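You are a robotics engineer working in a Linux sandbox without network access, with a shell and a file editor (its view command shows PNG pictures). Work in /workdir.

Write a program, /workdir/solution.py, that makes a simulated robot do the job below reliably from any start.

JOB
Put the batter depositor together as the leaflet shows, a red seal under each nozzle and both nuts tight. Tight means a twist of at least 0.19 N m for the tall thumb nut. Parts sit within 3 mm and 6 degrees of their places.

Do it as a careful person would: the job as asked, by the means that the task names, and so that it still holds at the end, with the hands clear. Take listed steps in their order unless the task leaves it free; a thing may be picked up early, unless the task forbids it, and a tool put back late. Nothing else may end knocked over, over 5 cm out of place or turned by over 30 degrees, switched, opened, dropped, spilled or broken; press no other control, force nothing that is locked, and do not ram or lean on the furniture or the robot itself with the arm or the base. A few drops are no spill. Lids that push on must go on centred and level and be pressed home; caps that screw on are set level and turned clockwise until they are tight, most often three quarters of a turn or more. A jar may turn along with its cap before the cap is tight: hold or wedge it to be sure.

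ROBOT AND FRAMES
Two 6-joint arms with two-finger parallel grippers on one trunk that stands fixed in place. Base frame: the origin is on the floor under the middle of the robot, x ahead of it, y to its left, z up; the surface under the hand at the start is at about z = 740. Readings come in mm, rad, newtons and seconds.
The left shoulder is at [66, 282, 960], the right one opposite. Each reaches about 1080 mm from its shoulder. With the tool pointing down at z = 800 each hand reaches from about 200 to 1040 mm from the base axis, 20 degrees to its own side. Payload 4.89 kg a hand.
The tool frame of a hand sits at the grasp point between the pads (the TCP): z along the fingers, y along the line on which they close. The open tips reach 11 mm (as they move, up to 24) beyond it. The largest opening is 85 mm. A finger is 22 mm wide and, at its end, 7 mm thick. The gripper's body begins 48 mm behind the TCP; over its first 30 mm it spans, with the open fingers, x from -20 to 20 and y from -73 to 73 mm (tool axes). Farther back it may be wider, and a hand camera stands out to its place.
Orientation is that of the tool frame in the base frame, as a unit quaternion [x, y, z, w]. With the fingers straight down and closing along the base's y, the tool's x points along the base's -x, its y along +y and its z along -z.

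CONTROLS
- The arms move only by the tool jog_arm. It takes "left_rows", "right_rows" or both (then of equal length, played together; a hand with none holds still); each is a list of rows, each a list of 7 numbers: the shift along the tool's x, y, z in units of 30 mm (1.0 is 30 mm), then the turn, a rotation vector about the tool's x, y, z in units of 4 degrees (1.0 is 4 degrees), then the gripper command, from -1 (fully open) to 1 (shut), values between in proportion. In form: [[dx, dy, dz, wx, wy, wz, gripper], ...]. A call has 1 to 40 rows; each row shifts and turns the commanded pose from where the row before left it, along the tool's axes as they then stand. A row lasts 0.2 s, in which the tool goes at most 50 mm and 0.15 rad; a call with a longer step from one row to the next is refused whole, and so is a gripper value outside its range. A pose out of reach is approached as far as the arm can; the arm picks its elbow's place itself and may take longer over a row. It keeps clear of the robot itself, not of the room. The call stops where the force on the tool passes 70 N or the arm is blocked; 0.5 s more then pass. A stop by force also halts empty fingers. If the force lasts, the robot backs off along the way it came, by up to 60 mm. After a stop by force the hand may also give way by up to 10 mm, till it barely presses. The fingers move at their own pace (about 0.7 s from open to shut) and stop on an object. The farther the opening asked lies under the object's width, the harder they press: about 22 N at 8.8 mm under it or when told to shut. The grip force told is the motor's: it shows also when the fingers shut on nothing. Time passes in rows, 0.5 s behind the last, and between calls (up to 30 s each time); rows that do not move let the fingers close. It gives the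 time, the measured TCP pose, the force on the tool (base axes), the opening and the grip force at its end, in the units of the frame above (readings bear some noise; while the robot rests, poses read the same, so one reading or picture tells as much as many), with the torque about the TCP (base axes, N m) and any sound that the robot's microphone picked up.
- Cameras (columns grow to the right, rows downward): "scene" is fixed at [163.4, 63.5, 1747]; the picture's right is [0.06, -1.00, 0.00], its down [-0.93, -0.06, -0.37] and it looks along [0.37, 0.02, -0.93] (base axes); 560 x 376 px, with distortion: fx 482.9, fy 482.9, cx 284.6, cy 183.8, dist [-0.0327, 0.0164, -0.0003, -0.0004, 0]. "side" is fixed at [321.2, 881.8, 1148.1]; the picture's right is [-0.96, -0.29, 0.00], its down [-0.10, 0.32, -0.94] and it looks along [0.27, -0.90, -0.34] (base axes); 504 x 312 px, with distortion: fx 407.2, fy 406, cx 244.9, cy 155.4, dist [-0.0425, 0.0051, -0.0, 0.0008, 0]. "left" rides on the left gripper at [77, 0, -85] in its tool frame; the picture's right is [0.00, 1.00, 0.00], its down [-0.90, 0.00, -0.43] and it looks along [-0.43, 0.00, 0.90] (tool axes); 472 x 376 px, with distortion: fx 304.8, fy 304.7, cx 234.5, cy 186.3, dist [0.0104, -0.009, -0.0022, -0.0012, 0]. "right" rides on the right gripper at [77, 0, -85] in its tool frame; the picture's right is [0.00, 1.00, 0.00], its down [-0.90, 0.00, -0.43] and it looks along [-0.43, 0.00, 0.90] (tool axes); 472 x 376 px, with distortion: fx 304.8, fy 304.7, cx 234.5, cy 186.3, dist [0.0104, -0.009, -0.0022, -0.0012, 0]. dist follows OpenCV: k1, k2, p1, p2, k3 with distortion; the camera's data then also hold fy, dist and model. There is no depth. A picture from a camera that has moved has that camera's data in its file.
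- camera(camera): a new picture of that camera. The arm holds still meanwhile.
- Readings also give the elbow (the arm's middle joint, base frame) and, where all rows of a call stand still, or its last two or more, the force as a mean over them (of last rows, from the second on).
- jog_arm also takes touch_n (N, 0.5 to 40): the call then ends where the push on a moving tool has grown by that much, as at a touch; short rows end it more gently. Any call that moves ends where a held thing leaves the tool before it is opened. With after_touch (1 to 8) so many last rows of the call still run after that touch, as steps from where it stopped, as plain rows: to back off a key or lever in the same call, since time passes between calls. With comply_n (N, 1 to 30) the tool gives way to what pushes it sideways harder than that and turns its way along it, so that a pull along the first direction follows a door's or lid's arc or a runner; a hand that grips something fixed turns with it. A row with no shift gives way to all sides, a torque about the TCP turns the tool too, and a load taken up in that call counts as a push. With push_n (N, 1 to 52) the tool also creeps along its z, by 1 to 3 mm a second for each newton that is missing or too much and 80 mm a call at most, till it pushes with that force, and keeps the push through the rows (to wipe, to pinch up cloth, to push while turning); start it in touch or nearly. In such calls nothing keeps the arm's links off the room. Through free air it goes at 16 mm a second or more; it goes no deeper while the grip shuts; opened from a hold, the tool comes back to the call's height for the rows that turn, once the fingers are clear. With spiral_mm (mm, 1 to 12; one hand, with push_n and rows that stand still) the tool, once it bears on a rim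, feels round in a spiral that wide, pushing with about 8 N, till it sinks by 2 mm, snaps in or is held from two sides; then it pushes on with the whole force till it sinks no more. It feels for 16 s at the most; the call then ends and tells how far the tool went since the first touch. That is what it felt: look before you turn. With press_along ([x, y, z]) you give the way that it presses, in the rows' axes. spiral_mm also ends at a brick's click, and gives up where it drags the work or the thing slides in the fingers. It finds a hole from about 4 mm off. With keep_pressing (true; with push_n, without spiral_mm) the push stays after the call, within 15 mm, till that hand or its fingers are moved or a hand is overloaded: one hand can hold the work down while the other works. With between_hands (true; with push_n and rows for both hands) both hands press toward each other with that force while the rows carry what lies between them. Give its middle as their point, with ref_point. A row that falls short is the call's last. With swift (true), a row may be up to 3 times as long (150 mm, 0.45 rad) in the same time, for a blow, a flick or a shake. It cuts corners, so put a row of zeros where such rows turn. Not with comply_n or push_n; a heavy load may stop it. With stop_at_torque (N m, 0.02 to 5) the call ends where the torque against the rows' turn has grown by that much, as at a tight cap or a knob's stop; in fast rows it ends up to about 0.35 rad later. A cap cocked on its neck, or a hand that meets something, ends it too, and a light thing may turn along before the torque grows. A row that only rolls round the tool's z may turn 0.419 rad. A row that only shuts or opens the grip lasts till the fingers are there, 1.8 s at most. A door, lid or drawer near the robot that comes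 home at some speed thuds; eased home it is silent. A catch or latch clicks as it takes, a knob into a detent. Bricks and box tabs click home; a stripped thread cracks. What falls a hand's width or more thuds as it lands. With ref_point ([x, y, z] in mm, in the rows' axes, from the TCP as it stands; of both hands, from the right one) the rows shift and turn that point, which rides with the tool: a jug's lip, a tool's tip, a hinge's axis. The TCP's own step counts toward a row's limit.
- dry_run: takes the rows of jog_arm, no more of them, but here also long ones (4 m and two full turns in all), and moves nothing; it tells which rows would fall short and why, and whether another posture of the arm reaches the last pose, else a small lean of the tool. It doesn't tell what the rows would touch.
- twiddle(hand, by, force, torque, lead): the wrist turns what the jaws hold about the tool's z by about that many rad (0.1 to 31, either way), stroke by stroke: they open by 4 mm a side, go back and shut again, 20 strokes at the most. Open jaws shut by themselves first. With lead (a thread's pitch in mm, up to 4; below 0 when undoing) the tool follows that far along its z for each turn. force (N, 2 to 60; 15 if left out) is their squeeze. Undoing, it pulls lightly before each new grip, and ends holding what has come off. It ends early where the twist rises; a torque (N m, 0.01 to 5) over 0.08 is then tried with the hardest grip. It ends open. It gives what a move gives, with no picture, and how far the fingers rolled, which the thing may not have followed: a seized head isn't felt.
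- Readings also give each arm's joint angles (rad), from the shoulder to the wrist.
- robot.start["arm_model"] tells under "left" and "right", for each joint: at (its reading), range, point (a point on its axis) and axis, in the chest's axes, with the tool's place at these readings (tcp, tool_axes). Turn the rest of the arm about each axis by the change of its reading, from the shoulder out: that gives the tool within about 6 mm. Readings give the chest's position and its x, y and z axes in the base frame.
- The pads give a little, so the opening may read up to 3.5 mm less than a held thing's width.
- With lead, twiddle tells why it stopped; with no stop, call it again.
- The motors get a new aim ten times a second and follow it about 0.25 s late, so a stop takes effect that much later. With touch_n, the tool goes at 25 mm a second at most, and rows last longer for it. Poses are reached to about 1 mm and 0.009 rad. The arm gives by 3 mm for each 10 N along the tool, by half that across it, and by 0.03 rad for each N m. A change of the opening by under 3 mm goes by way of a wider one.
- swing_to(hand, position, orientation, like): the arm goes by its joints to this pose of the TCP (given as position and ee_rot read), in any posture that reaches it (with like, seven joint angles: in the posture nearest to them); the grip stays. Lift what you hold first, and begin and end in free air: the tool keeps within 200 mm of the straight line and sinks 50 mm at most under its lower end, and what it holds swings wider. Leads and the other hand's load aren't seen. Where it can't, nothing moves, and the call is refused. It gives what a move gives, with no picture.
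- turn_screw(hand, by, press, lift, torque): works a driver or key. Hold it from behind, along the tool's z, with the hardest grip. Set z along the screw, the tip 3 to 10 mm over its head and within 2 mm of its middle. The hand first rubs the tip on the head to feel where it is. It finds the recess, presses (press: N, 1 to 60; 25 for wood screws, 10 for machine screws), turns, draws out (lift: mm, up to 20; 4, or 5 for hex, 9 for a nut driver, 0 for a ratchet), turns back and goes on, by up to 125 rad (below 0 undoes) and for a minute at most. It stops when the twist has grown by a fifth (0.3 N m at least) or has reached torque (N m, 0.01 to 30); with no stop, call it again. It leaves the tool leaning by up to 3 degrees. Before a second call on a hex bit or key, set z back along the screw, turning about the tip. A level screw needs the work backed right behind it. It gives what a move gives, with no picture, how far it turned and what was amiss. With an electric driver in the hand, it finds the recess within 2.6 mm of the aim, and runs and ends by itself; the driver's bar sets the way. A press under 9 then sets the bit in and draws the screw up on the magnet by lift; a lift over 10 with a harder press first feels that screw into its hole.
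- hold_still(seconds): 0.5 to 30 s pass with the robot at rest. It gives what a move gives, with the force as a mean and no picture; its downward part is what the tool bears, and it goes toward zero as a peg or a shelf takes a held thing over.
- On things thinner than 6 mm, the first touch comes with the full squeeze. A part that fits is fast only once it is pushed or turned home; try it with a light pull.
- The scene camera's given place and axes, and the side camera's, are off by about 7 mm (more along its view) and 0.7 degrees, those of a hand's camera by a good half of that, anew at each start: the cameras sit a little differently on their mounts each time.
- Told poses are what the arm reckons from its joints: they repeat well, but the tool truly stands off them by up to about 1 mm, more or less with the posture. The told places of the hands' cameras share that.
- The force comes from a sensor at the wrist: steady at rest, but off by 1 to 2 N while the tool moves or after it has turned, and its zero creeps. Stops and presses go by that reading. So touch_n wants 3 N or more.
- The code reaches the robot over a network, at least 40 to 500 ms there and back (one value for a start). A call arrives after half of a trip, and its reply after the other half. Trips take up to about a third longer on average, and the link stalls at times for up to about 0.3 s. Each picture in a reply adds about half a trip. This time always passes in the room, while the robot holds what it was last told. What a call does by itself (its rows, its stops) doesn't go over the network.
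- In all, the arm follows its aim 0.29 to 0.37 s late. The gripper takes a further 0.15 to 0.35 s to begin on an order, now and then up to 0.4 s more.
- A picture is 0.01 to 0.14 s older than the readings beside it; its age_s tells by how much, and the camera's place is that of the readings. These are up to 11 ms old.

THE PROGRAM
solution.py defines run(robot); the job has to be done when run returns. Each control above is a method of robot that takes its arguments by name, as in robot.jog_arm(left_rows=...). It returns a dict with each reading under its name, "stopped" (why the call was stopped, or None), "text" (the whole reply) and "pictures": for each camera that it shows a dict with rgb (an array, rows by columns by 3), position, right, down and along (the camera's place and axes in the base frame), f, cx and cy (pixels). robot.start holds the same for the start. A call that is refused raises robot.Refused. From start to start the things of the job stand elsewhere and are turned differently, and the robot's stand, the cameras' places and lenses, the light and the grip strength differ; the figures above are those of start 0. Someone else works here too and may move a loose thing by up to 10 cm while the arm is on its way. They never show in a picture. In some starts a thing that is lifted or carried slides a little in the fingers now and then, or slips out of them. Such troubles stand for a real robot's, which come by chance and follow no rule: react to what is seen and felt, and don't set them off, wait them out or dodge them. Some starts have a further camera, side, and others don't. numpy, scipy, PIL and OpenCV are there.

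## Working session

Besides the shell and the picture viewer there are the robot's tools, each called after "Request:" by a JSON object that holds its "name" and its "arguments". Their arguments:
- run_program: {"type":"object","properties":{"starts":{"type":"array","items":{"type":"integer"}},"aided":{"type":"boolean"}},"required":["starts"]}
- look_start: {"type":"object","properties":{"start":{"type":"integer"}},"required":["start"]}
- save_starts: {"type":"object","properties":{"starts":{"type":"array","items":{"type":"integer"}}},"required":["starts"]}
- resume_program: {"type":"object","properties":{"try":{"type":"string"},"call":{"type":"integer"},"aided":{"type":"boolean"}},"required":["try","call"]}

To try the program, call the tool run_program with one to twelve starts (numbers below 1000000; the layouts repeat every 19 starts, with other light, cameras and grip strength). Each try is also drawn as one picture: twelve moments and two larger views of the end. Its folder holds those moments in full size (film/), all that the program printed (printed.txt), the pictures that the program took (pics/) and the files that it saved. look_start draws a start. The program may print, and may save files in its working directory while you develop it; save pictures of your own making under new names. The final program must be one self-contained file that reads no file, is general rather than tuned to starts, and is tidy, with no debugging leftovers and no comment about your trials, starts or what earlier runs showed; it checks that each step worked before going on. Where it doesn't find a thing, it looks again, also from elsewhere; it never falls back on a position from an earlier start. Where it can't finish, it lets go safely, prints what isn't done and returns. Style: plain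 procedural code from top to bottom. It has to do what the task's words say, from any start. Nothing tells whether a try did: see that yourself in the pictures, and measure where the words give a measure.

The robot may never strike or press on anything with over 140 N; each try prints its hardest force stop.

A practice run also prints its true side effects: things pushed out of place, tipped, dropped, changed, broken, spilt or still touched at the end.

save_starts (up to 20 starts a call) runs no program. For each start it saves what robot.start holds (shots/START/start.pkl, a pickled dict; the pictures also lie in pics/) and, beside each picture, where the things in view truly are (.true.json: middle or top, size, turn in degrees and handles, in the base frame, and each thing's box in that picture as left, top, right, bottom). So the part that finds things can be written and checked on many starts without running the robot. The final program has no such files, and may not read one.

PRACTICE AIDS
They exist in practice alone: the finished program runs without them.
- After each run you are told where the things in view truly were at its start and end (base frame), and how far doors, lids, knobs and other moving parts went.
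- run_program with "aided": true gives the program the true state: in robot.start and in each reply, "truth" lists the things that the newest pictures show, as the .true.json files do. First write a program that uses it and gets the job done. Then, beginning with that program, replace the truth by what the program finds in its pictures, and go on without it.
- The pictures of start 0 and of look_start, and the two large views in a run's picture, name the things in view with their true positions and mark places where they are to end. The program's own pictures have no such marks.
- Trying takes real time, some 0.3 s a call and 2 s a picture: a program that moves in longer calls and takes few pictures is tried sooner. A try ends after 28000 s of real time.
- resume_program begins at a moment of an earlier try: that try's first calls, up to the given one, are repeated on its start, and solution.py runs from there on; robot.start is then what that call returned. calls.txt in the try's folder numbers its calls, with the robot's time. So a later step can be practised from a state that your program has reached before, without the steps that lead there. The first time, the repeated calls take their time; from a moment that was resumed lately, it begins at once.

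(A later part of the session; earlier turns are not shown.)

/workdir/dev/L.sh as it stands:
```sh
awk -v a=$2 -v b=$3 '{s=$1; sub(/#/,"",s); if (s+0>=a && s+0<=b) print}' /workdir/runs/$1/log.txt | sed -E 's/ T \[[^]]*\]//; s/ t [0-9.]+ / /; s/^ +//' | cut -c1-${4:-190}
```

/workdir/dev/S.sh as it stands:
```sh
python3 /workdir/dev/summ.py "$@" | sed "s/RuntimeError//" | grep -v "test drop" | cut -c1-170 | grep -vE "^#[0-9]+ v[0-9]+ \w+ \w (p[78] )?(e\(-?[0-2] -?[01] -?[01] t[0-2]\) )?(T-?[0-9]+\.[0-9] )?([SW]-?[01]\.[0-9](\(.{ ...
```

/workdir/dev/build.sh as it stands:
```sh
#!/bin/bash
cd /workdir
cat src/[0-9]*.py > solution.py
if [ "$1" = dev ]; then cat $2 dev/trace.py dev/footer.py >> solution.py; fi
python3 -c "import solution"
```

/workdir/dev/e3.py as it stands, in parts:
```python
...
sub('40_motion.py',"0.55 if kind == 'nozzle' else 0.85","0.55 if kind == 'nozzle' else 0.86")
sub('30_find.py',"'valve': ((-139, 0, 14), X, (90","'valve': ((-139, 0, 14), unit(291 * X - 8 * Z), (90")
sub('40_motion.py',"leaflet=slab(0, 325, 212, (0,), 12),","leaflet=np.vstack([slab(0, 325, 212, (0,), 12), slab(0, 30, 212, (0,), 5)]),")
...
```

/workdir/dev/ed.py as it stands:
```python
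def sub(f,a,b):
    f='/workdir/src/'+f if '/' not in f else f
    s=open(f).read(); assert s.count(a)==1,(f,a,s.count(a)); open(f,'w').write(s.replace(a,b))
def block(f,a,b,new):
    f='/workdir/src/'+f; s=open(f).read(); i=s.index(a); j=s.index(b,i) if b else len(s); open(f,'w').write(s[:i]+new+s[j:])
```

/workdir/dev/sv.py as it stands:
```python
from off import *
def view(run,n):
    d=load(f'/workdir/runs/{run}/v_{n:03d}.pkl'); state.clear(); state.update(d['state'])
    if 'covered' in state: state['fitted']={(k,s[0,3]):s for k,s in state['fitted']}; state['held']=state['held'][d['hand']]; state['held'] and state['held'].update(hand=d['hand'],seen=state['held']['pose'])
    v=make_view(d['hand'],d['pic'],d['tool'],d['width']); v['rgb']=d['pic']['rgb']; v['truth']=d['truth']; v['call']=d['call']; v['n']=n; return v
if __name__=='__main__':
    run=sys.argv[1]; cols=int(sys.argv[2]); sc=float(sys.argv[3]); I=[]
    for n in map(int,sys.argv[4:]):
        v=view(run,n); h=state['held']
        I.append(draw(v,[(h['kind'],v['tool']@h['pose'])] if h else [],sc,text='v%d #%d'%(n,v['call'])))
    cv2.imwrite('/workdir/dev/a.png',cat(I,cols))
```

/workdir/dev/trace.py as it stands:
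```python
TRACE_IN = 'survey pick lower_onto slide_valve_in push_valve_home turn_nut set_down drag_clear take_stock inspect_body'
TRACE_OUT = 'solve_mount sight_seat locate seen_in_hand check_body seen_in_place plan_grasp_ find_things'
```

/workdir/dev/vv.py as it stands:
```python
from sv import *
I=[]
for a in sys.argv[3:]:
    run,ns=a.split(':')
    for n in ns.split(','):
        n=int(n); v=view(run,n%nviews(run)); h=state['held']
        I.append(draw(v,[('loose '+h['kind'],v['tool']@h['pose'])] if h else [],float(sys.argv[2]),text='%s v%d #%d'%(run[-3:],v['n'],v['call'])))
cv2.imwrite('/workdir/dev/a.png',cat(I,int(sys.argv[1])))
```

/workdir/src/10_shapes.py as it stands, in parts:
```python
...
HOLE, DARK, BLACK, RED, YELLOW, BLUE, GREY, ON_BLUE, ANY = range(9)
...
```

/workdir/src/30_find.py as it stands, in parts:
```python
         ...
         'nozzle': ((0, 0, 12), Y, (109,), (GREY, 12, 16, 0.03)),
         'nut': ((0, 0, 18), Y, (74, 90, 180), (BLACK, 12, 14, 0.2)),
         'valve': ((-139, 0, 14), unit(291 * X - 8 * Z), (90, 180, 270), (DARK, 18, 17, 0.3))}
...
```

```bash
cd /workdir/dev && cat t17.py | head -30; grep -n "TRUTH.*nut.*tilt [1-9]" ../runs/01[6-9]*/log.txt | cut -c1-140 | head -20; grep -n "find_things" ../runs/019_start63/log.txt | cut -c1-160
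```

```text
from sv import *
CZ={'seal':(0,0,4),'pin':(0,0,17.5),'nozzle':(0,0,19),'nut':(0,0,14),'plate':(0,0,4),'valve':(-1,0,14)}
for run,off in [(r.split(':')[0],int(r.split(':')[1])) for r in sys.argv[2:]]:
    N=nviews(run)-off if off>=0 else 12
    if off<0:
        view(run,28); st=dict(state); V=[view(run,n) for n in range(12)]; state.update(st)
    else: V=[view(run,n) for n in range(N-12,N)]
    T=runtruth(V); print('==',run)
    for kind in sys.argv[1].split(','):
        t0=time.time(); A=sightings(V,kind); t1=time.time(); B=toppled_sightings(V,kind); t2=time.time()
        def tt(p): 
            c=apply(p,CZ[kind]); d,t,n=min([(np.linalg.norm(q-c),t['tilt'],n) for n,q,t in T]); return (f"T{t}e{d:.0f}" if n==kind else n[:6]) if d<30 else 'X%d,%d'%tuple(c[:2])
        L=sorted([x for x in A+B if on_free_table(apply(x[1],CZ[kind]))],key=lambda x:-x[0])[:COUNTS[kind]*2+3]
        print(kind,[t['tilt'] for n,c,t in T if n==kind and c[2]<775],'t%.0f/%.0f'%(t1-t0,t2-t1),' '.join(f"{tilt(p):.0f}:{s:.2f}[{tt(p)}]" for s,p in L if s>.3))
../runs/016_start25/log.txt:326:  #266 TRUTH tall thumb nut [675.0, -5.0, 964.0] -90.00 tilt 24
../runs/016_start25/log.txt:328:  #268 TRUTH tall thumb nut [641.0, 51.0, 961.0] -91.00 tilt 15
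../runs/016_start25/log.txt:330:  #270 TRUTH tall thumb nut [655.0, 90.0, 964.0] -91.00 tilt 24
../runs/016_start25/log.txt:345:  #277 TRUTH tall thumb nut [641.0, 50.0, 961.0] -91.00 tilt 15
../runs/016_start25/log.txt:347:  #279 TRUTH tall thumb nut [655.0, 91.0, 964.0] -91.00 tilt 25
../runs/016_start32/log.txt:347:  #282 TRUTH tall thumb nut [680.0, 0.0, 964.0] -147.00 tilt 34
../runs/016_start32/log.txt:349:  #284 TRUTH tall thumb nut [650.0, 56.0, 961.0] -154.00 tilt 9
../runs/016_start32/log.txt:351:  #286 TRUTH tall thumb nut [687.0, 109.0, 965.0] -163.00 tilt 33
../runs/016_start32/log.txt:365:  #291 TRUTH tall thumb nut [680.0, 0.0, 962.0] -147.00 tilt 34
../runs/016_start32/log.txt:367:  #293 TRUTH tall thumb nut [650.0, 57.0, 959.0] -153.00 tilt 9
../runs/016_start32/log.txt:369:  #295 TRUTH tall thumb nut [687.0, 109.0, 962.0] -162.00 tilt 33
../runs/016_start33/log.txt:284:  #230 TRUTH tall thumb nut [673.0, -222.0, 752.0] 102.00 tilt 74
../runs/016_start35/log.txt:269: #221 TRUTH tall thumb nut [666.0, -259.0, 902.0] -48.00 tilt 1
../runs/017_start38/log.txt:123: #127 TRUTH tall thumb nut [766.0, -77.0, 754.0] -3.00 tilt 180
../runs/017_start38/log.txt:134:#136 TRUTH tall thumb nut [687.0, 44.0, 752.0] 56.00 tilt 74
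../runs/017_start39/log.txt:123: #129 TRUTH tall thumb nut [679.0, -338.0, 754.0] 36.00 tilt 180
../runs/017_start39/log.txt:135:#138 TRUTH tall thumb nut [687.0, -43.0, 754.0] -33.00 tilt 180
../runs/017_start40/log.txt:123: #127 TRUTH tall thumb nut [515.0, -263.0, 754.0] -83.00 tilt 180
../runs/017_start40/log.txt:134:#136 TRUTH tall thumb nut [609.0, -134.0, 753.0] -78.00 tilt 90
../runs/017_start41/log.txt:121: #127 TRUTH tall thumb nut [876.0, -336.0, 753.0] -155.00 tilt 90
39: #61 find_things [v0 v1 v2 v3 v4 v5 v6 v7 v8 v9 v10 v11] -> [leaflet<880.8 104.0 742.0 y-0.6 z(-55.0 0.5)> plate<505.5 -55.0 740.0 y-101.2 z(0.0 0.0)> valve<
192: #181 find_things [v46 v47 v48 v49 v50 v51 v52 v53 v54 v55 v56 v57] -> [leaflet<880.5 102.8 742.0 y-0.6 z(-55.0 0.5)> plate<505.4 -55.0 740.0 y78.7 z(0.0 0.
266: #241 find_things [v66 v67 v68 v69 v70 v71 v72 v73 v74 v75 v76 v77] -> [leaflet<880.7 105.0 742.0 y-0.6 z(-55.0 0.5)> plate<505.6 -54.9 740.0 y78.8 z(0.0 0.
370: #322 find_things [v92 v93 v94 v95 v96 v97 v98 v99 v100 v101 v102 v103] -> [leaflet<880.6 103.8 742.0 y-0.7 z(-55.0 0.6)> plate<639.3 57.3 740.0 y-89.1 z(0.
408: #360 find_things [v107 v108 v109 v110 v111 v112 v113 v114 v115 v116 v117 v118] -> [leaflet<880.4 102.7 742.0 y-0.7 z(-55.0 0.6)> plate<590.1 54.7 740.0 y10
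489: #428 find_things [v129 v130 v131 v132 v133 v134 v135 v136 v137 v138 v139 v140] -> [leaflet<880.6 104.8 742.0 y-0.5 z(-55.0 0.4)> block<830.8 245.8 740.0 y-
532: #474 find_things [v145 v146 v147 v148 v149 v150 v151 v152 v153 v154 v155 v156] -> [leaflet<880.7 103.9 742.0 y-0.6 z(-55.0 0.5)> block<831.1 245.6 740.0 y-
574: #519 find_things [v161 v162 v163 v164 v165 v166 v167 v168 v169 v170 v171 v172] -> [leaflet<880.9 102.8 742.0 y-0.7 z(-55.0 0.5)> block<831.1 245.9 740.0 y-
```

```bash
cd /workdir/dev && python3 - <<'EOF'
from ed import *
sub('30_find.py',"(BLACK, 12, 14, 0.2))","(BLACK, 12, 14, 0.25))")
EOF
./build.sh; timeout 550 python3 t17.py nut 017_start38:0 017_start39:0 017_start40:0 017_start41:0 2>&1 | cut -c1-200
```

```text
== 017_start38
nut [180, 74] t6/34 180:0.95[T180e0] 74:0.85[T74e1] 0:0.71[T180e5] 180:0.70[seal] 90:0.69[T74e1] 180:0.67[seal] 180:0.60[grindi]
== 017_start39
nut [180, 180] t6/39 180:0.95[T180e1] 180:0.95[T180e1] 0:0.80[T180e3] 0:0.75[T180e3] 180:0.60[grindi] 0:0.57[bronze] 180:0.57[seal]
== 017_start40
nut [90, 180] t7/32 180:0.96[T180e1] 90:0.86[T90e0] 0:0.73[T180e3] 0:0.71[grindi] 74:0.62[T90e2] 0:0.60[T90e10] 180:0.60[grindi]
== 017_start41
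nut [74, 90] t7/36 90:0.84[T90e1] 74:0.76[T74e1] 74:0.74[T90e2] 90:0.73[T74e2] 90:0.62[seal] 74:0.59[seal] 0:0.54[T90e13]
```

```bash
cd /workdir && dev/build.sh dev
```

```text
(no output)
```

Request:
{"name": "run_program", "arguments": {"starts": [100,101,102,103,104,105]}}

```text
start 100: the program ran to its end; ended at 1295 s after 365 calls; force stops 0; side effects: none; picture: runs/020_start100/film.png
truly, at the start (base frame, mm): depositor body middle [750.0, -26.0, 793.0], turned -92.0 degrees; slide valve middle [593.0, -229.0, 754.0], turned -172.0 degrees; stop pin middle [826.0, 274.0, 757.0], turned 75.0 degrees; red seal middle [755.0, 162.0, 744.0], turned -89.0 degrees; steel nozzle middle [993.0, -307.0, 759.0], turned -31.0 degrees; red seal middle [866.0, 341.0, 744.0], turned 40.0 degrees; steel nozzle middle [937.0, -386.0, 759.0], turned -35.0 degrees; red seal middle [787.0, 231.0, 744.0], turned 179.0 degrees; steel nozzle middle [874.0, 49.0, 759.0], turned -159.0 degrees; red seal middle [709.0, 348.0, 744.0], turned -30.0 degrees; steel nozzle middle [867.0, -47.0, 759.0], turned 165.0 degrees; clamp plate middle [530.0, 71.0, 744.0], turned -130.0 degrees; tall thumb nut middle [631.0, -300.0, 754.0], turned 157.0 degrees; tall thumb nut middle [797.0, -193.0, 754.0], turned -98.0 degrees
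truly, at the end (base frame, mm): depositor body middle [750.0, -26.0, 793.0], turned -92.0 degrees; slide valve middle [750.0, -26.0, 804.0], turned -92.0 degrees; stop pin middle [754.0, 112.0, 801.0], turned 43.0 degrees; steel nozzle middle [749.0, -47.0, 839.0], turned -10.0 degrees; steel nozzle middle [748.0, -89.0, 839.0], turned -135.0 degrees; red seal middle [749.0, -47.0, 816.0], turned 148.0 degrees; steel nozzle middle [752.0, 37.0, 839.0], turned 170.0 degrees; red seal middle [748.0, -89.0, 816.0], turned -63.0 degrees; steel nozzle middle [750.0, -5.0, 839.0], turned -167.0 degrees; clamp plate middle [750.0, -26.0, 828.0], turned -92.0 degrees; tall thumb nut middle [747.0, -136.0, 846.0], turned 65.0 degrees; tall thumb nut middle [753.0, 84.0, 846.0], turned -28.0 degrees; grinding cone middle [675.0, -560.0, 751.0], turned -90.0 degrees
Trouble: the grip on the nozzle is lost.
The nozzle has slipped out of the fingers.
The depositor is put together and both nuts are tight.

start 101: the program ran to its end; ended at 1203 s after 360 calls; force stops 0; side effects: none; picture: runs/020_start101/film.png
truly, at the start (base frame, mm): depositor body middle [715.0, 50.0, 793.0], turned -90.0 degrees; slide valve middle [614.0, -157.0, 754.0], turned 94.0 degrees; stop pin middle [564.0, 178.0, 757.0], turned 18.0 degrees; red seal middle [588.0, 225.0, 744.0], turned -1.0 degrees; steel nozzle middle [816.0, 11.0, 759.0], turned -57.0 degrees; red seal middle [670.0, 287.0, 744.0], turned 67.0 degrees; steel nozzle middle [881.0, -208.0, 759.0], turned 20.0 degrees; red seal middle [822.0, 161.0, 744.0], turned -5.0 degrees; steel nozzle middle [751.0, -226.0, 759.0], turned 0.0 degrees; red seal middle [764.0, 230.0, 744.0], turned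 -167.0 degrees; steel nozzle middle [832.0, -151.0, 759.0], turned -159.0 degrees; clamp plate middle [505.0, -55.0, 744.0], turned 79.0 degrees; tall thumb nut middle [731.0, -335.0, 754.0], turned -31.0 degrees; tall thumb nut middle [766.0, -143.0, 754.0], turned 144.0 degrees; grinding cone middle [625.0, -510.0, 751.0], turned -90.0 degrees; pin block middle [830.0, 245.0, 751.0], turned -90.0 degrees
truly, at the end (base frame, mm): depositor body middle [715.0, 50.0, 793.0], turned -90.0 degrees; slide valve middle [715.0, 50.0, 804.0], turned -90.0 degrees; stop pin middle [714.0, 187.0, 801.0], turned -12.0 degrees; red seal middle [715.0, 29.0, 816.0], turned -31.0 degrees; steel nozzle middle [714.0, -13.0, 839.0], turned -102.0 degrees; red seal middle [714.0, -13.0, 816.0], turned 39.0 degrees; steel nozzle middle [715.0, 29.0, 839.0], turned 50.0 degrees; red seal middle [715.0, 71.0, 816.0], turned -37.0 degrees; steel nozzle middle [715.0, 113.0, 839.0], turned 30.0 degrees; red seal middle [714.0, 113.0, 816.0], turned 87.0 degrees; steel nozzle middle [714.0, 71.0, 839.0], turned -133.0 degrees; clamp plate middle [715.0, 51.0, 828.0], turned 90.0 degrees; tall thumb nut middle [715.0, -60.0, 846.0], turned -65.0 degrees; tall thumb nut middle [715.0, 160.0, 846.0], turned 118.0 degrees; grinding cone middle [625.0, -510.0, 751.0], turned -90.0 degrees; flour drawer middle [642.0, -606.0, 760.0], turned -84.0 degrees
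Trouble: the grip on the pin is lost.
The pin has slipped out of the fingers.
Trouble: the grip on the nut is lost.
The nut has slipped out of the fingers.
The depositor is put together and both nuts are tight.

start 102: the program ran to its end; ended at 1105 s after 322 calls; force stops 0; side effects: none; picture: runs/020_start102/film.png
truly, at the start (base frame, mm): depositor body middle [615.0, 66.0, 793.0], turned -91.0 degrees; slide valve middle [399.0, -79.0, 754.0], turned 95.0 degrees; stop pin middle [714.0, 77.0, 757.0], turned -123.0 degrees; red seal middle [501.0, 62.0, 744.0], turned 88.0 degrees; steel nozzle middle [766.0, -297.0, 759.0], turned -110.0 degrees; red seal middle [746.0, 176.0, 744.0], turned 26.0 degrees; steel nozzle middle [742.0, -192.0, 759.0], turned 101.0 degrees; red seal middle [829.0, 326.0, 744.0], turned 70.0 degrees; steel nozzle middle [656.0, -191.0, 759.0], turned 151.0 degrees; red seal middle [725.0, 20.0, 744.0], turned -105.0 degrees; steel nozzle middle [683.0, -314.0, 759.0], turned -128.0 degrees; clamp plate middle [505.0, 274.0, 744.0], turned 93.0 degrees; tall thumb nut middle [456.0, -180.0, 754.0], turned 78.0 degrees; tall thumb nut middle [619.0, -105.0, 754.0], turned 93.0 degrees; grinding ring middle [605.0, -500.0, 755.0], turned -90.0 degrees; grinding cone middle [525.0, -510.0, 751.0], turned -90.0 degrees
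truly, at the end (base frame, mm): depositor body middle [615.0, 66.0, 793.0], turned -91.0 degrees; slide valve middle [614.0, 65.0, 804.0], turned -91.0 degrees; stop pin middle [616.0, 203.0, 801.0], turned -154.0 degrees; red seal middle [615.0, 87.0, 816.0], turned 117.0 degrees; steel nozzle middle [614.0, 2.0, 839.0], turned -81.0 degrees; red seal middle [615.0, 129.0, 816.0], turned -18.0 degrees; steel nozzle middle [615.0, 87.0, 839.0], turned 130.0 degrees; red seal middle [614.0, 2.0, 816.0], turned 39.0 degrees; steel nozzle middle [615.0, 45.0, 839.0], turned -180.0 degrees; red seal middle [614.0, 45.0, 816.0], turned -135.0 degrees; steel nozzle middle [616.0, 128.0, 839.0], turned -100.0 degrees; clamp plate middle [615.0, 66.0, 828.0], turned 89.0 degrees; tall thumb nut middle [613.0, -44.0, 846.0], turned 54.0 degrees; tall thumb nut middle [616.0, 176.0, 846.0], turned 77.0 degrees; grinding cone middle [525.0, -510.0, 751.0], turned -90.0 degrees; flour drawer middle [542.0, -606.0, 760.0], turned -84.0 degrees
Trouble: the fingers missed the seal.
The depositor is put together and both nuts are tight.

start 103: the program ran to its end; ended at 1485 s after 414 calls; force stops 0; side effects: none; picture: runs/020_start103/film.png
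truly, at the start (base frame, mm): depositor body middle [644.0, -98.0, 793.0], turned -91.0 degrees; slide valve middle [542.0, -305.0, 754.0], turned -92.0 degrees; stop pin middle [734.0, -154.0, 757.0], turned 58.0 degrees; red seal middle [654.0, 119.0, 744.0], turned 12.0 degrees; steel nozzle middle [465.0, -373.0, 759.0], turned -174.0 degrees; red seal middle [780.0, 216.0, 744.0], turned -69.0 degrees; steel nozzle middle [770.0, -234.0, 759.0], turned 19.0 degrees; red seal middle [861.0, 168.0, 744.0], turned -150.0 degrees; steel nozzle middle [778.0, -60.0, 759.0], turned -76.0 degrees; red seal middle [750.0, 14.0, 744.0], turned 28.0 degrees; steel nozzle middle [717.0, -498.0, 759.0], turned -154.0 degrees; clamp plate middle [457.0, 55.0, 744.0], turned 134.0 degrees; tall thumb nut middle [604.0, -419.0, 754.0], turned -45.0 degrees; tall thumb nut middle [615.0, -296.0, 754.0], turned -15.0 degrees; grinding cone middle [575.0, -660.0, 751.0], turned -90.0 degrees; grinding ring middle [655.0, -650.0, 755.0], turned -90.0 degrees
truly, at the end (base frame, mm): depositor body middle [643.0, -98.0, 793.0], turned -91.0 degrees; slide valve middle [644.0, -99.0, 804.0], turned -91.0 degrees; stop pin middle [647.0, 38.0, 801.0], turned 147.0 degrees; red seal middle [642.0, -161.0, 816.0], turned -18.0 degrees; steel nozzle middle [645.0, -35.0, 839.0], turned -145.0 degrees; red seal middle [643.0, -119.0, 816.0], turned -104.0 degrees; steel nozzle middle [644.0, -77.0, 839.0], turned 47.0 degrees; red seal middle [644.0, -77.0, 816.0], turned -175.0 degrees; steel nozzle middle [643.0, -119.0, 839.0], turned -107.0 degrees; red seal middle [644.0, -35.0, 816.0], turned -18.0 degrees; steel nozzle middle [642.0, -161.0, 839.0], turned 134.0 degrees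; clamp plate middle [643.0, -98.0, 828.0], turned 89.0 degrees; tall thumb nut middle [641.0, -208.0, 846.0], turned -69.0 degrees; tall thumb nut middle [645.0, 11.0, 846.0], turned -5.0 degrees; grinding cone middle [575.0, -660.0, 751.0], turned -90.0 degrees; vanilla ganache disc middle [685.0, 492.0, 748.0], turned -90.0 degrees
Trouble: the seal is not where it was.
Trouble: the grip on the nozzle is lost.
The nozzle has slipped out of the fingers.
Trouble: the nut does not go onto its seat.
The depositor is put together and both nuts are tight.

start 104: the program ran to its end; ended at 1239 s after 354 calls; force stops 0; side effects: none; picture: runs/020_start104/film.png
truly, at the start (base frame, mm): depositor body middle [715.0, -100.0, 793.0], turned -90.0 degrees; slide valve middle [474.0, -369.0, 754.0], turned -46.0 degrees; stop pin middle [554.0, 110.0, 757.0], turned -30.0 degrees; red seal middle [726.0, 64.0, 744.0], turned 72.0 degrees; steel nozzle middle [776.0, -273.0, 759.0], turned 80.0 degrees; red seal middle [814.0, 34.0, 744.0], turned -7.0 degrees; steel nozzle middle [751.0, -441.0, 759.0], turned -110.0 degrees; red seal middle [846.0, 188.0, 744.0], turned -115.0 degrees; steel nozzle middle [614.0, -42.0, 759.0], turned -96.0 degrees; red seal middle [734.0, 132.0, 744.0], turned 12.0 degrees; steel nozzle middle [970.0, -436.0, 759.0], turned -7.0 degrees; clamp plate middle [635.0, 173.0, 744.0], turned 105.0 degrees; tall thumb nut middle [724.0, -274.0, 754.0], turned -147.0 degrees; tall thumb nut middle [836.0, -88.0, 754.0], turned 117.0 degrees; pin block middle [830.0, 95.0, 751.0], turned -90.0 degrees; grinding cone middle [625.0, -660.0, 751.0], turned -90.0 degrees
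truly, at the end (base frame, mm): depositor body middle [715.0, -100.0, 793.0], turned -90.0 degrees; slide valve middle [715.0, -101.0, 804.0], turned -90.0 degrees; stop pin middle [714.0, 38.0, 801.0], turned -59.0 degrees; red seal middle [715.0, -37.0, 816.0], turned 56.0 degrees; steel nozzle middle [715.0, -79.0, 839.0], turned 170.0 degrees; red seal middle [715.0, -79.0, 816.0], turned 23.0 degrees; steel nozzle middle [715.0, -37.0, 839.0], turned -80.0 degrees; red seal middle [715.0, -121.0, 816.0], turned -144.0 degrees; steel nozzle middle [715.0, -121.0, 839.0], turned -142.0 degrees; red seal middle [715.0, -163.0, 816.0], turned -15.0 degrees; steel nozzle middle [715.0, -163.0, 839.0], turned 23.0 degrees; clamp plate middle [716.0, -100.0, 828.0], turned 90.0 degrees; tall thumb nut middle [715.0, 10.0, 846.0], turned -162.0 degrees; tall thumb nut middle [715.0, -210.0, 846.0], turned 89.0 degrees; grinding cone middle [625.0, -660.0, 751.0], turned -90.0 degrees
Trouble: the seal does not go onto its seat.
Trouble: the seal does not go onto its seat.
The depositor is put together and both nuts are tight.

start 105: the program ran to its end; ended at 1024 s after 276 calls; force stops 0; side effects: none; picture: runs/020_start105/film.png
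truly, at the start (base frame, mm): depositor body middle [661.0, -94.0, 793.0], turned -89.0 degrees; slide valve middle [397.0, -162.0, 754.0], turned 94.0 degrees; stop pin middle [800.0, -129.0, 757.0], turned 1.0 degrees; red seal middle [643.0, 115.0, 744.0], turned 14.0 degrees; steel nozzle middle [764.0, -323.0, 759.0], turned -13.0 degrees; red seal middle [690.0, 173.0, 744.0], turned 20.0 degrees; steel nozzle middle [746.0, -267.0, 759.0], turned 109.0 degrees; red seal middle [866.0, 165.0, 744.0], turned 77.0 degrees; steel nozzle middle [564.0, -264.0, 759.0], turned -39.0 degrees; red seal middle [786.0, -72.0, 744.0], turned 69.0 degrees; steel nozzle middle [659.0, -451.0, 759.0], turned 169.0 degrees; clamp plate middle [546.0, 212.0, 744.0], turned 96.0 degrees; tall thumb nut middle [736.0, -496.0, 754.0], turned 169.0 degrees; tall thumb nut middle [789.0, -420.0, 754.0], turned -41.0 degrees; grinding ring middle [655.0, -650.0, 755.0], turned -90.0 degrees; bronze bush middle [745.0, -635.0, 760.0], turned -90.0 degrees
truly, at the end (base frame, mm): depositor body middle [661.0, -94.0, 793.0], turned -89.0 degrees; slide valve middle [661.0, -95.0, 804.0], turned -89.0 degrees; stop pin middle [659.0, 43.0, 801.0], turned 32.0 degrees; red seal middle [661.0, -115.0, 816.0], turned -17.0 degrees; steel nozzle middle [661.0, -73.0, 839.0], turned 17.0 degrees; red seal middle [662.0, -157.0, 816.0], turned -12.0 degrees; steel nozzle middle [662.0, -157.0, 839.0], turned -175.0 degrees; red seal middle [661.0, -73.0, 816.0], turned 46.0 degrees; steel nozzle middle [660.0, -31.0, 839.0], turned -9.0 degrees; red seal middle [660.0, -31.0, 816.0], turned 41.0 degrees; steel nozzle middle [661.0, -115.0, 839.0], turned -160.0 degrees; clamp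 plate middle [661.0, -95.0, 828.0], turned 91.0 degrees; tall thumb nut middle [659.0, 16.0, 846.0], turned -170.0 degrees; tall thumb nut middle [662.0, -204.0, 846.0], turned -67.0 degrees; grinding cone middle [575.0, -660.0, 751.0], turned -90.0 degrees; vanilla ganache disc middle [685.0, 492.0, 748.0], turned -90.0 degrees
The depositor is put together and both nuts are tight.
```

```bash
cd /workdir/dev && sh S.sh '020_*' | grep -vE "^(turn|#[0-9]+ v[0-9]+ (valve|pin) . (p[0-9]+ )?(T.{3,4} )?mT)" | cut -c1-150
```

```text
===== 020_start100
#157 ! sight_seat ('the grip on the nozzle is lost')
#157 ! lower_onto ('the grip on the nozzle is lost') nozF nozF nozF nozF
#225 v71 nozzle r p16 T0.0 mT
#232 v73 TOPPLED nozzle <903.2 -326.8 757.1 y144.4 z(-50.2 33.4)v> <903.0 -327.3 757.1 y144.3 z(-50.2 33.4)v> 0.44 SETDOWN nozT nozT nozT nozF
===== 020_start101
#88 ! sight_seat ('the grip on the pin is lost')
#88 ! lower_onto ('the grip on the pin is lost') pinF
#188 v62 seal l SEEN(-0.1 -0.7 -1.9 a-0.0) T8.1 S1.3(0.9) mT
#262 ! sight_seat ('the grip on the nut is lost')
#262 ! lower_onto ('the grip on the nut is lost') nutF nutF
===== 020_start102
#122 ! pick ('the fingers missed the seal') seaT seaF seaF seaF
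#280 v83 nut r p16 T-0.4 mT
===== 020_start103
#127 ! pick ('the seal is not where it was') seaT seaT seaF seaF
#207 ! sight_seat ('the grip on the nozzle is lost')
#207 ! lower_onto ('the grip on the nozzle is lost') nozT nozF nozF nozF
#270 v89 TOPPLED nozzle <751.6 -540.9 757.1 y-47.5 z(39.7 -44.2)v> <750.6 -539.5 757.1 y-47.9 z(39.4 -44.5)v> 0.62 SETDOWN nozT nozT nozT nozF
#346 v112 nut r SEEN(-5.3 -0.1 14.5 a15.4) T-8.3
#349 ! lower_onto ('the nut does not go onto its seat')
#358 v116 nut r p15 SEEN(10.0 -0.1 -1.7 a-0.6) T4.0 S-4.4(2.4) mT
===== 020_start104
#109 v37 seal l SEEN(-0.1 0.2 -1.9 a-0.6) T15.1 S1.0(0.1) mT
#148 v46 seal l p16 SEEN(1.0 -0.1 4.1 a-16.2) T15.7 S5.9(0.9) S5.2(1.0)
#153 ! lower_onto ('the seal does not go onto its seat')
#162 v50 seal l p16 SEEN(-0.4 -0.0 -1.8 a-16.1) T14.2 S5.9(0.9) S4.8(1.5)
#167 ! lower_onto ('the seal does not go onto its seat') SETDOWN seaT seaT seaT seaF
#220 v70 seal l SEEN(-0.0 0.2 -1.8 a-0.2) T1.3 mT
===== 020_start105
#132 v43 seal l SEEN(-0.1 -0.5 -2.1 a-0.2) T15.7 S0.6(1.1) mT
```

View /workdir/runs/020_start100/film.png

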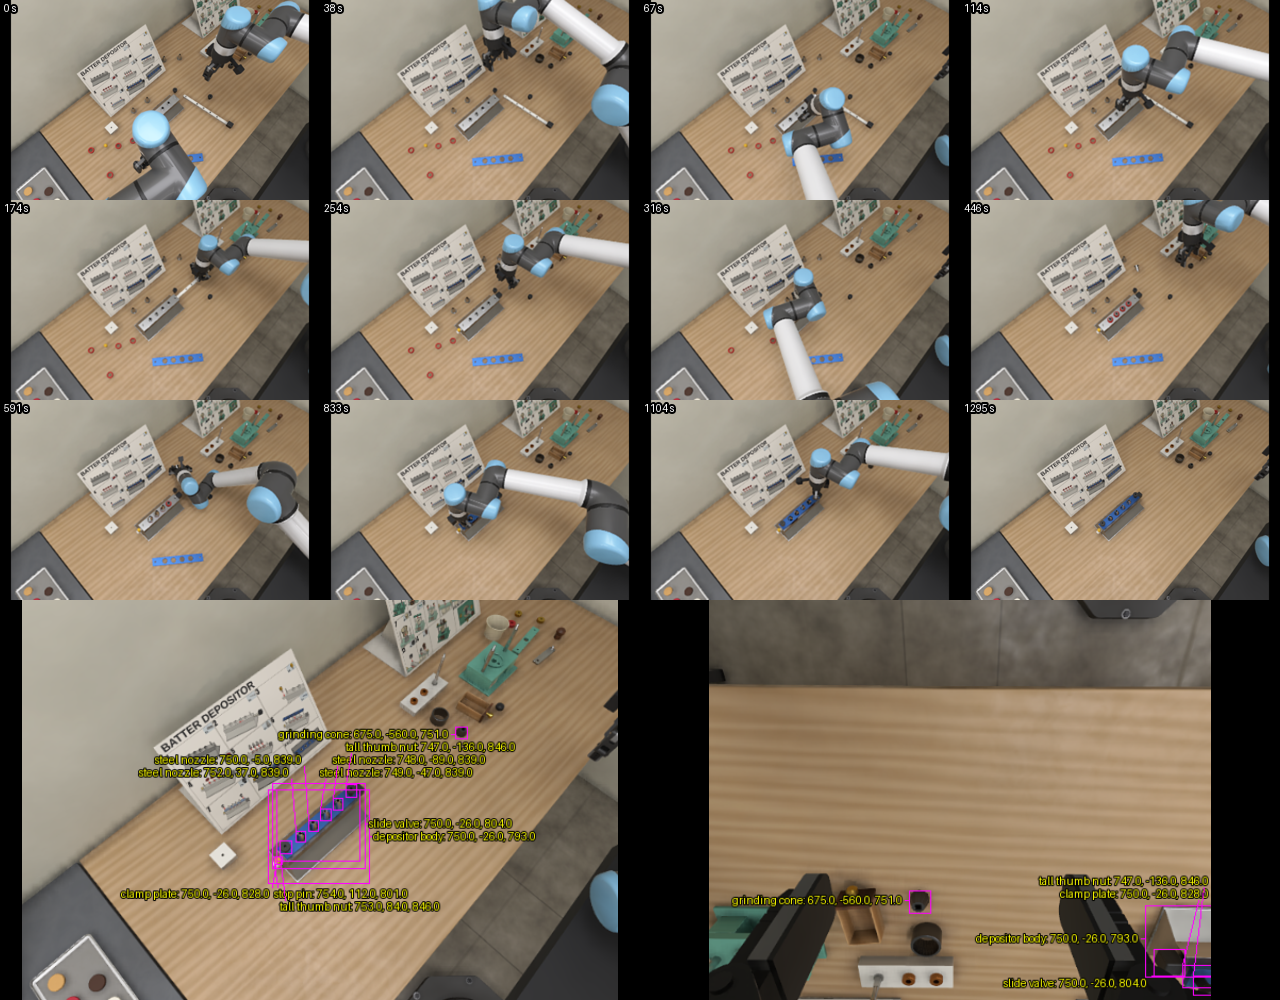

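```bash
cd /workdir/dev && python3 vv.py 3 1.2 020_start103:112,116 020_start104:37,46,50 020_start105:43; sh L.sh 020_start103 338 366 170; sh L.sh 020_start102 114 123 170
```

```text
#338 seen_in_place [v110] plate <0.0 0.0 84.0 y0.0 z(0.0 0.0)> -> True
#338 > pick  nut <-110.0 0.0 98.0 y0.0 z(0.0 0.0)>
#339 ~  l 20  <376.9 497.9 1070.1 y0.2 z(0.2 0.2)v> F [0.3, -0.4, 0.6] w 49.7 0.1 
#340 ~  r 19  <605.0 -419.5 821.5 y60.2 z(0.2 -0.1)v> F [-1.4, -0.2, -0.3] w 40.0 0.1 
#341 locate v111 nut <605.1 -419.8 740.0 y-0.1 z(0.0 0.0)> -> [<604.7 -419.0 740.0 y0.1 z(0.0 0.0)> 0.91]
#342 ~  r 2  <604.9 -419.3 812.8 y59.7 z(-0.3 -0.0)v> F [-1.1, -0.1, -0.3] w 40.0 0.1 
#343 +  r 9 {'touch_n': 6} <604.4 -419.2 777.2 y60.2 z(-0.1 0.5)v> F [0.2, -0.2, 0.0] w 40.0 0.1 
#344 ~  r 2  <604.3 -419.2 777.2 y60.2 z(0.4 0.4)v> F [0.1, 0.0, -0.4] w 24.8 25.0 
#344 > lower_onto  <-110.0 0.0 98.0 y-60.0 z(0.0 0.0)>
#345 ~  r 21  <645.6 -98.0 934.4 y88.5 z(-0.2 0.1)v> F [2.0, -0.6, -1.1] w 25.2 25.0 
#346 seen_in_hand v112 -> <-5.3 -0.1 51.7 y60.9 z(15.4 -0.0)v>
#346 check_body [v112] -> True
#346 sight_seat  <-110.0 0.0 98.0 y-60.0 z(0.0 0.0)> [110.00 0 60] -> <641.7 -199.8 889.8 y88.9 z(-0.3 -15.4)v>
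#347 ~  r 8  <642.3 -199.8 905.2 y89.1 z(-0.6 -15.1)v> F [1.7, -0.1, -0.4] w 25.2 24.5 
#348 +  r 9 {'touch_n': 5} <640.8 -200.7 881.5 y88.9 z(-0.1 -15.6)v> F [-0.5, -2.4, 1.8] w 25.2 24.7 
#349 ~  r 5  <641.3 -199.6 917.1 y88.9 z(-0.1 -15.4)v> F [-0.3, 0.1, -0.8] w 25.2 25.3 
#349 ! lower_onto RuntimeError('the nut does not go onto its seat')
#349 > take_stock  nut
#350 + hold_still r 0 {'seconds': 1.0} <641.4 -199.6 917.0 y88.9 z(-0.1 -15.4)v> F [-0.2, 0.1, -0.7] w 25.2 24.9 
#350 > inspect_body 
#351 ~  r 21  <602.7 -162.5 985.6 y-0.8 z(0.4 24.2)v> F [-5.9, -0.4, 0.3] w 25.2 25.0 
#353 ~  r 10  <564.9 -97.0 983.1 y-1.1 z(14.9 -0.6)v> F [-5.9, 0.0, 0.9] w 25.2 24.3 
#355 ~  r 10  <605.7 -33.0 985.0 y-1.3 z(-0.3 -24.0)v> F [-5.7, -0.1, 0.6] w 25.2 24.7 
#356 check_body [v113 v114 v115] -> True
#356 < inspect_body [v113 v114 v115]
#356 > lower_onto  <-110.0 0.0 98.0 y-60.0 z(0.0 0.0)>
#357 ~  r 19  <644.1 -89.8 950.2 y89.0 z(-0.6 -15.6)v> F [-0.3, -0.3, -0.4] w 25.2 25.0 
#358 seen_in_hand v116 -> <4.7 -0.2 50.0 y60.0 z(-0.6 -0.0)v>
#358 check_body [v116] -> True
#358 sight_seat  <-110.0 0.0 98.0 y-60.0 z(0.0 0.0)> [110.00 0 60] -> <641.5 -204.3 888.6 y88.9 z(0.0 0.6)v>
#359 ~  r 8  <641.5 -204.1 903.8 y88.9 z(0.3 0.7)v> F [0.0, -0.5, 0.1] w 25.2 25.0 
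#360 +  r 9 {'touch_n': 5} <641.6 -204.1 892.6 y88.9 z(0.3 0.7)v> F [0.3, 0.0, 0.5] w 25.2 25.2 stopped in row 7 (right hand): TOUCH
#361 +  r 3 {'push_n': 8, 'spiral_mm': 3.5} <641.3 -201.9 884.2 y88.9 z(0.3 0.6)v> F [0.6, 0.0, 1.2] w 25.2 24.3 the right tool went since the first touch: [-0.3, 2.3, -8
#362 ~  r 2  <641.3 -201.9 884.2 y88.9 z(0.3 0.6)v> F [0.0, -0.2, 0.0] w 38.5 0.1 
#363 ~  r 5  <641.4 -202.4 933.8 y88.9 z(0.3 0.6)v> F [0.0, -0.4, -0.7] w 38.5 0.1 
#364 seen_in_place [v117] nut <-110.0 0.0 98.0 y0.0 z(0.0 0.0)> -> True
#364 > pick  nut <110.0 0.0 98.0 y0.0 z(0.0 0.0)>
#365 ~  r 14  <614.8 -296.3 821.7 y59.9 z(-0.2 -0.1)v> F [-1.6, 0.3, 0.5] w 40.3 0.1 
#366 locate v118 nut <615.3 -296.4 740.0 y1.2 z(0.0 0.0)> -> [<615.3 -295.6 740.0 y1.1 z(0.0 0.0)> 0.90]
#114 seen_in_place [v38] seal <-63.0 0.0 72.0 y0.0 z(0.0 0.0)> -> True
#114 > pick  seal <-21.0 0.0 72.0 y0.0 z(0.0 0.0)>
#115 ~  l 20  <379.7 498.4 1071.4 y0.1 z(-0.1 -0.0)v> F [-0.7, -0.6, -0.2] w 42.3 0.2 
#116 ~  r 24  <726.1 18.7 809.3 y60.1 z(0.0 -0.3)v> F [0.0, 0.5, 0.8] w 44.5 0.0 
#117 locate v39 seal <725.0 19.8 740.0 y-0.0 z(0.0 0.0)> -> [<726.0 20.6 740.0 y-0.0 z(0.0 0.0)> 0.99]
#118 ~  r 2  <725.3 20.8 800.5 y59.5 z(-0.1 0.2)v> F [-0.1, 0.9, 0.7] w 44.5 0.2 
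#119 +  r 8 {'touch_n': 6} <726.7 20.4 766.0 y60.1 z(0.0 -0.3)v> F [-0.2, 0.5, 0.2] w 44.5 0.1 
#120 ~  r 2  <726.7 20.4 766.0 y60.1 z(0.0 -0.3)v> F [0.2, -0.1, 0.0] w 0.0 27.3 
#121 ~  r 2  <726.7 20.4 766.0 y60.1 z(0.0 -0.3)v> F [0.2, 0.3, -0.2] w 43.7 0.0 
#122 ~  r 2  <725.6 20.2 809.5 y60.1 z(0.3 0.3)v> F [0.7, -0.1, 0.0] w 43.7 0.0 
#122 ! pick RuntimeError('the fingers missed the seal')
#122 > take_stock  seal
#123 + hold_still r 0 {'seconds': 1.0} <725.6 20.2 809.4 y60.1 z(0.3 0.3)v> F [0.2, -0.1, -0.7] w 43.7 0.0 
#123 > survey 
```

View /workdir/dev/a.png

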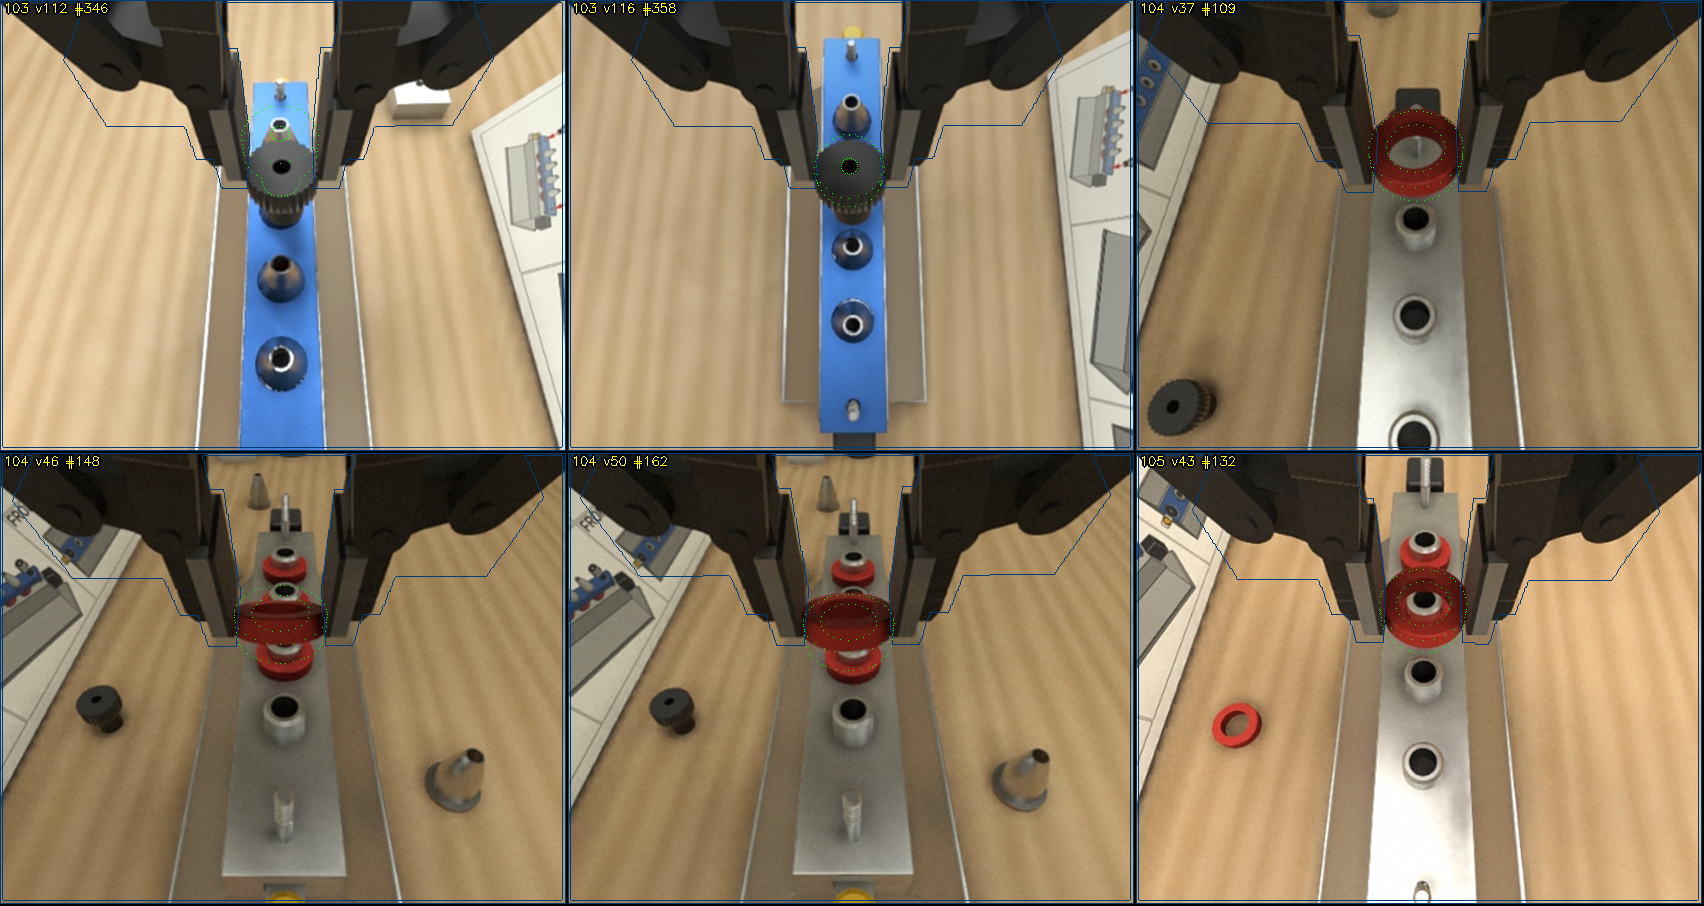

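```bash
cd /workdir/dev && python3 summ.py '020_*' | grep -E "seal|nozzle|plate| nut |pin" | grep -v '!' | awk '{$1="";$2=""; print}' | sort | cut -c1-90 | tr '\n' '|' | cut -c1-3800; sh L.sh 020_start104 138 153 190
```

```text
  TOPPLED nozzle <751.6 -540.9 757.1 y-47.5 z(39.7 -44.2)v> <750.6 -539.5 757.1 y-47.9 z(3|  TOPPLED nozzle <903.2 -326.8 757.1 y144.4 z(-50.2 33.4)v> <903.0 -327.3 757.1 y144.3 z(-|  nozzle l T-0.7 mT|  nozzle l T-1.0 mT|  nozzle l T0.0 mT|  nozzle l T0.1 mT|  nozzle r T-0.1 mT|  nozzle r T-0.2 mT|  nozzle r T-0.2 mT|  nozzle r T-0.3 mT|  nozzle r T-0.4 mT|  nozzle r T-0.5 mT|  nozzle r T-0.9 mT|  nozzle r T0.0 mT|  nozzle r T0.0 mT|  nozzle r T0.2 mT|  nozzle r T0.2 mT|  nozzle r T0.2 mT|  nozzle r T0.3 mT|  nozzle r T0.5 mT|  nozzle r T0.7 mT|  nozzle r T0.8 mT|  nozzle r T1.0 mT|  nozzle r T2.8 S-0.8(1.7) mT|  nozzle r p16 T0.0 mT|  nozzle r p8 T0.2 mT|  nut r SEEN(-5.3 -0.1 14.5 a15.4) T-8.3|  nut r T-0.1 mT|  nut r T-0.2 mT|  nut r T-0.5 mT|  nut r T-0.8 mT|  nut r T0.0 mT|  nut r T0.3 mT|  nut r T0.4 mT|  nut r T5.9 S-0.3(0.9) mT|  nut r T6.5 S-1.1(1.2) mT|  nut r p15 SEEN(10.0 -0.1 -1.7 a-0.6) T4.0 S-4.4(2.4) mT|  nut r p16 T-0.4 mT|  nut r p8 T0.3 mT|  pin l T-0.2 mT|  pin l T0.0 mT|  pin l T0.1 mT|  pin l T0.5 mT|  pin r T-0.3 mT|  pin r T0.3 mT|  plate l T0.2 mT|  plate l T1.6 W0.1 mT|  plate l T1.9 W0.2 mT|  plate l T1.9 W0.2 mT|  plate l T6.2 W-0.6 mT|  plate r T5.3 W0.2 mT|  seal l SEEN(-0.0 0.2 -1.8 a-0.2) T1.3 mT|  seal l SEEN(-0.1 -0.5 -2.1 a-0.2) T15.7 S0.6(1.1) mT|  seal l SEEN(-0.1 -0.7 -1.9 a-0.0) T8.1 S1.3(0.9) mT|  seal l SEEN(-0.1 0.2 -1.9 a-0.6) T15.1 S1.0(0.1) mT|  seal l T-0.2 mT|  seal l T-0.4 mT|  seal l T-0.5 mT|  seal l T-0.6 mT|  seal l T-0.6 mT|  seal l T-0.7 mT|  seal l T-0.8 mT|  seal l T-1.0 mT|  seal l T-1.1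 mT|  seal l T0.0 mT|  seal l T11.5 S-1.3(0.6) mT|  seal l T12.5 S-1.3(0.8) mT|  seal l T12.9 S-0.7(1.1) mT|  seal l T13.0 S-1.1(1.1) mT|  seal l T13.2 S-0.5(1.3) mT|  seal l T13.2 S-1.8(0.7) mT|  seal l T13.3 S-0.6(1.2) mT|  seal l T13.8 S-0.2(0.9) mT|  seal l T14.3 S-0.4(0.1) mT|  seal l p16 SEEN(-0.4 -0.0 -1.8 a-16.1) T14.2 S5.9(0.9) S4.8(1.5)|  seal l p16 SEEN(1.0 -0.1 4.1 a-16.2) T15.7 S5.9(0.9) S5.2(1.0)|  seal r T-0.7 mT|
#138 +  l 3 {'push_n': 8, 'spiral_mm': 3.5} <715.0 -79.1 837.1 y-89.8 z(-0.8 0.3)v> F [-0.4, 0.6, 0.5] w 29.7 41.1 the left tool went since the first touch: [-0.1, 0.3, -14.7] | stopped in r
#139 ~  l 2  <715.0 -79.1 837.1 y-89.8 z(-0.8 0.3)v> F [-0.3, 0.3, -0.2] w 42.3 0.1 
#140 ~  l 5  <716.3 -79.6 887.4 y-89.8 z(-0.8 0.3)v> F [-0.3, 0.1, -0.8] w 42.3 0.1 
#141 seen_in_place [v44] seal <21.0 0.0 72.0 y0.0 z(0.0 0.0)> -> True
#141 > pick  seal <63.0 0.0 72.0 y0.0 z(0.0 0.0)>
#142 ~  l 13  <729.1 80.2 809.6 y-104.9 z(-4.0 -15.3)v> F [-0.7, 0.4, -0.4] w 44.4 0.0 
#143 locate v45 seal <725.8 64.6 740.0 y-0.0 z(0.0 0.0)> -> [<725.9 65.0 740.0 y-0.0 z(0.0 0.0)> 0.99]
#144 ~  l 2  <729.3 77.7 801.6 y-104.9 z(-4.0 -15.3)v> F [-0.4, 0.9, -0.5] w 44.4 0.1 
#145 +  l 9 {'touch_n': 6} <726.5 68.1 766.9 y-105.5 z(-4.0 -15.7)v> F [0.0, -0.4, -0.2] w 44.4 0.0 
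#146 ~  l 2  <726.6 68.3 767.1 y-105.5 z(-3.9 -15.7)v> F [0.3, -0.4, -0.1] w 30.0 41.1 
#146 > lower_onto  <63.0 0.0 72.0 y-74.6 z(0.0 0.0)>
#147 ~  l 15  <716.1 -33.8 896.3 y-89.8 z(-0.1 -16.2)v> F [0.2, 0.0, -0.7] w 30.0 40.7 
#148 seen_in_hand v46 -> <5.3 -0.1 31.1 y-104.8 z(-16.2 0.0)v>
#148 check_body [v46] -> True
#148 sight_seat  <63.0 0.0 72.0 y-74.6 z(0.0 0.0)> [0 0 58] -> <715.0 -33.0 842.9 y-90.0 z(0.0 -16.2)v>
#149 ~  l 3  <714.7 -32.5 867.8 y-89.8 z(-0.1 -16.2)v> F [0.3, -0.4, -0.7] w 30.0 40.8 
#150 +  l 13 {'touch_n': 5} <715.0 -32.9 858.6 y-89.8 z(-0.1 -16.2)v> F [0.8, 0.2, 1.0] w 30.0 40.3 stopped in row 6 (left hand): TOUCH
#151 +  l 3 {'push_n': 8, 'spiral_mm': 3.5} <714.6 -33.8 848.8 y-89.7 z(0.0 -16.8)v> F [0.5, -0.6, 1.0] w 30.0 40.3 the left tool went since the first touch: [-0.4, -0.6, -9.5] | stopped in 
#152 +  l 3 {'push_n': 8, 'spiral_mm': 5.6000000000000005} <714.1 -33.5 848.1 y-90.6 z(0.6 -17.3)v> F [0.9, 0.0, 0.3] w 30.0 41.0 the left tool went since the first touch: [-0.4, 0.4, -0.7] 
#153 ~  l 2  <714.0 -34.0 879.3 y-90.6 z(0.7 -17.2)v> F [-0.5, -0.1, -0.5] w 30.0 41.0 
#153 ! lower_onto RuntimeError('the seal does not go onto its seat')
#153 > take_stock  seal
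```

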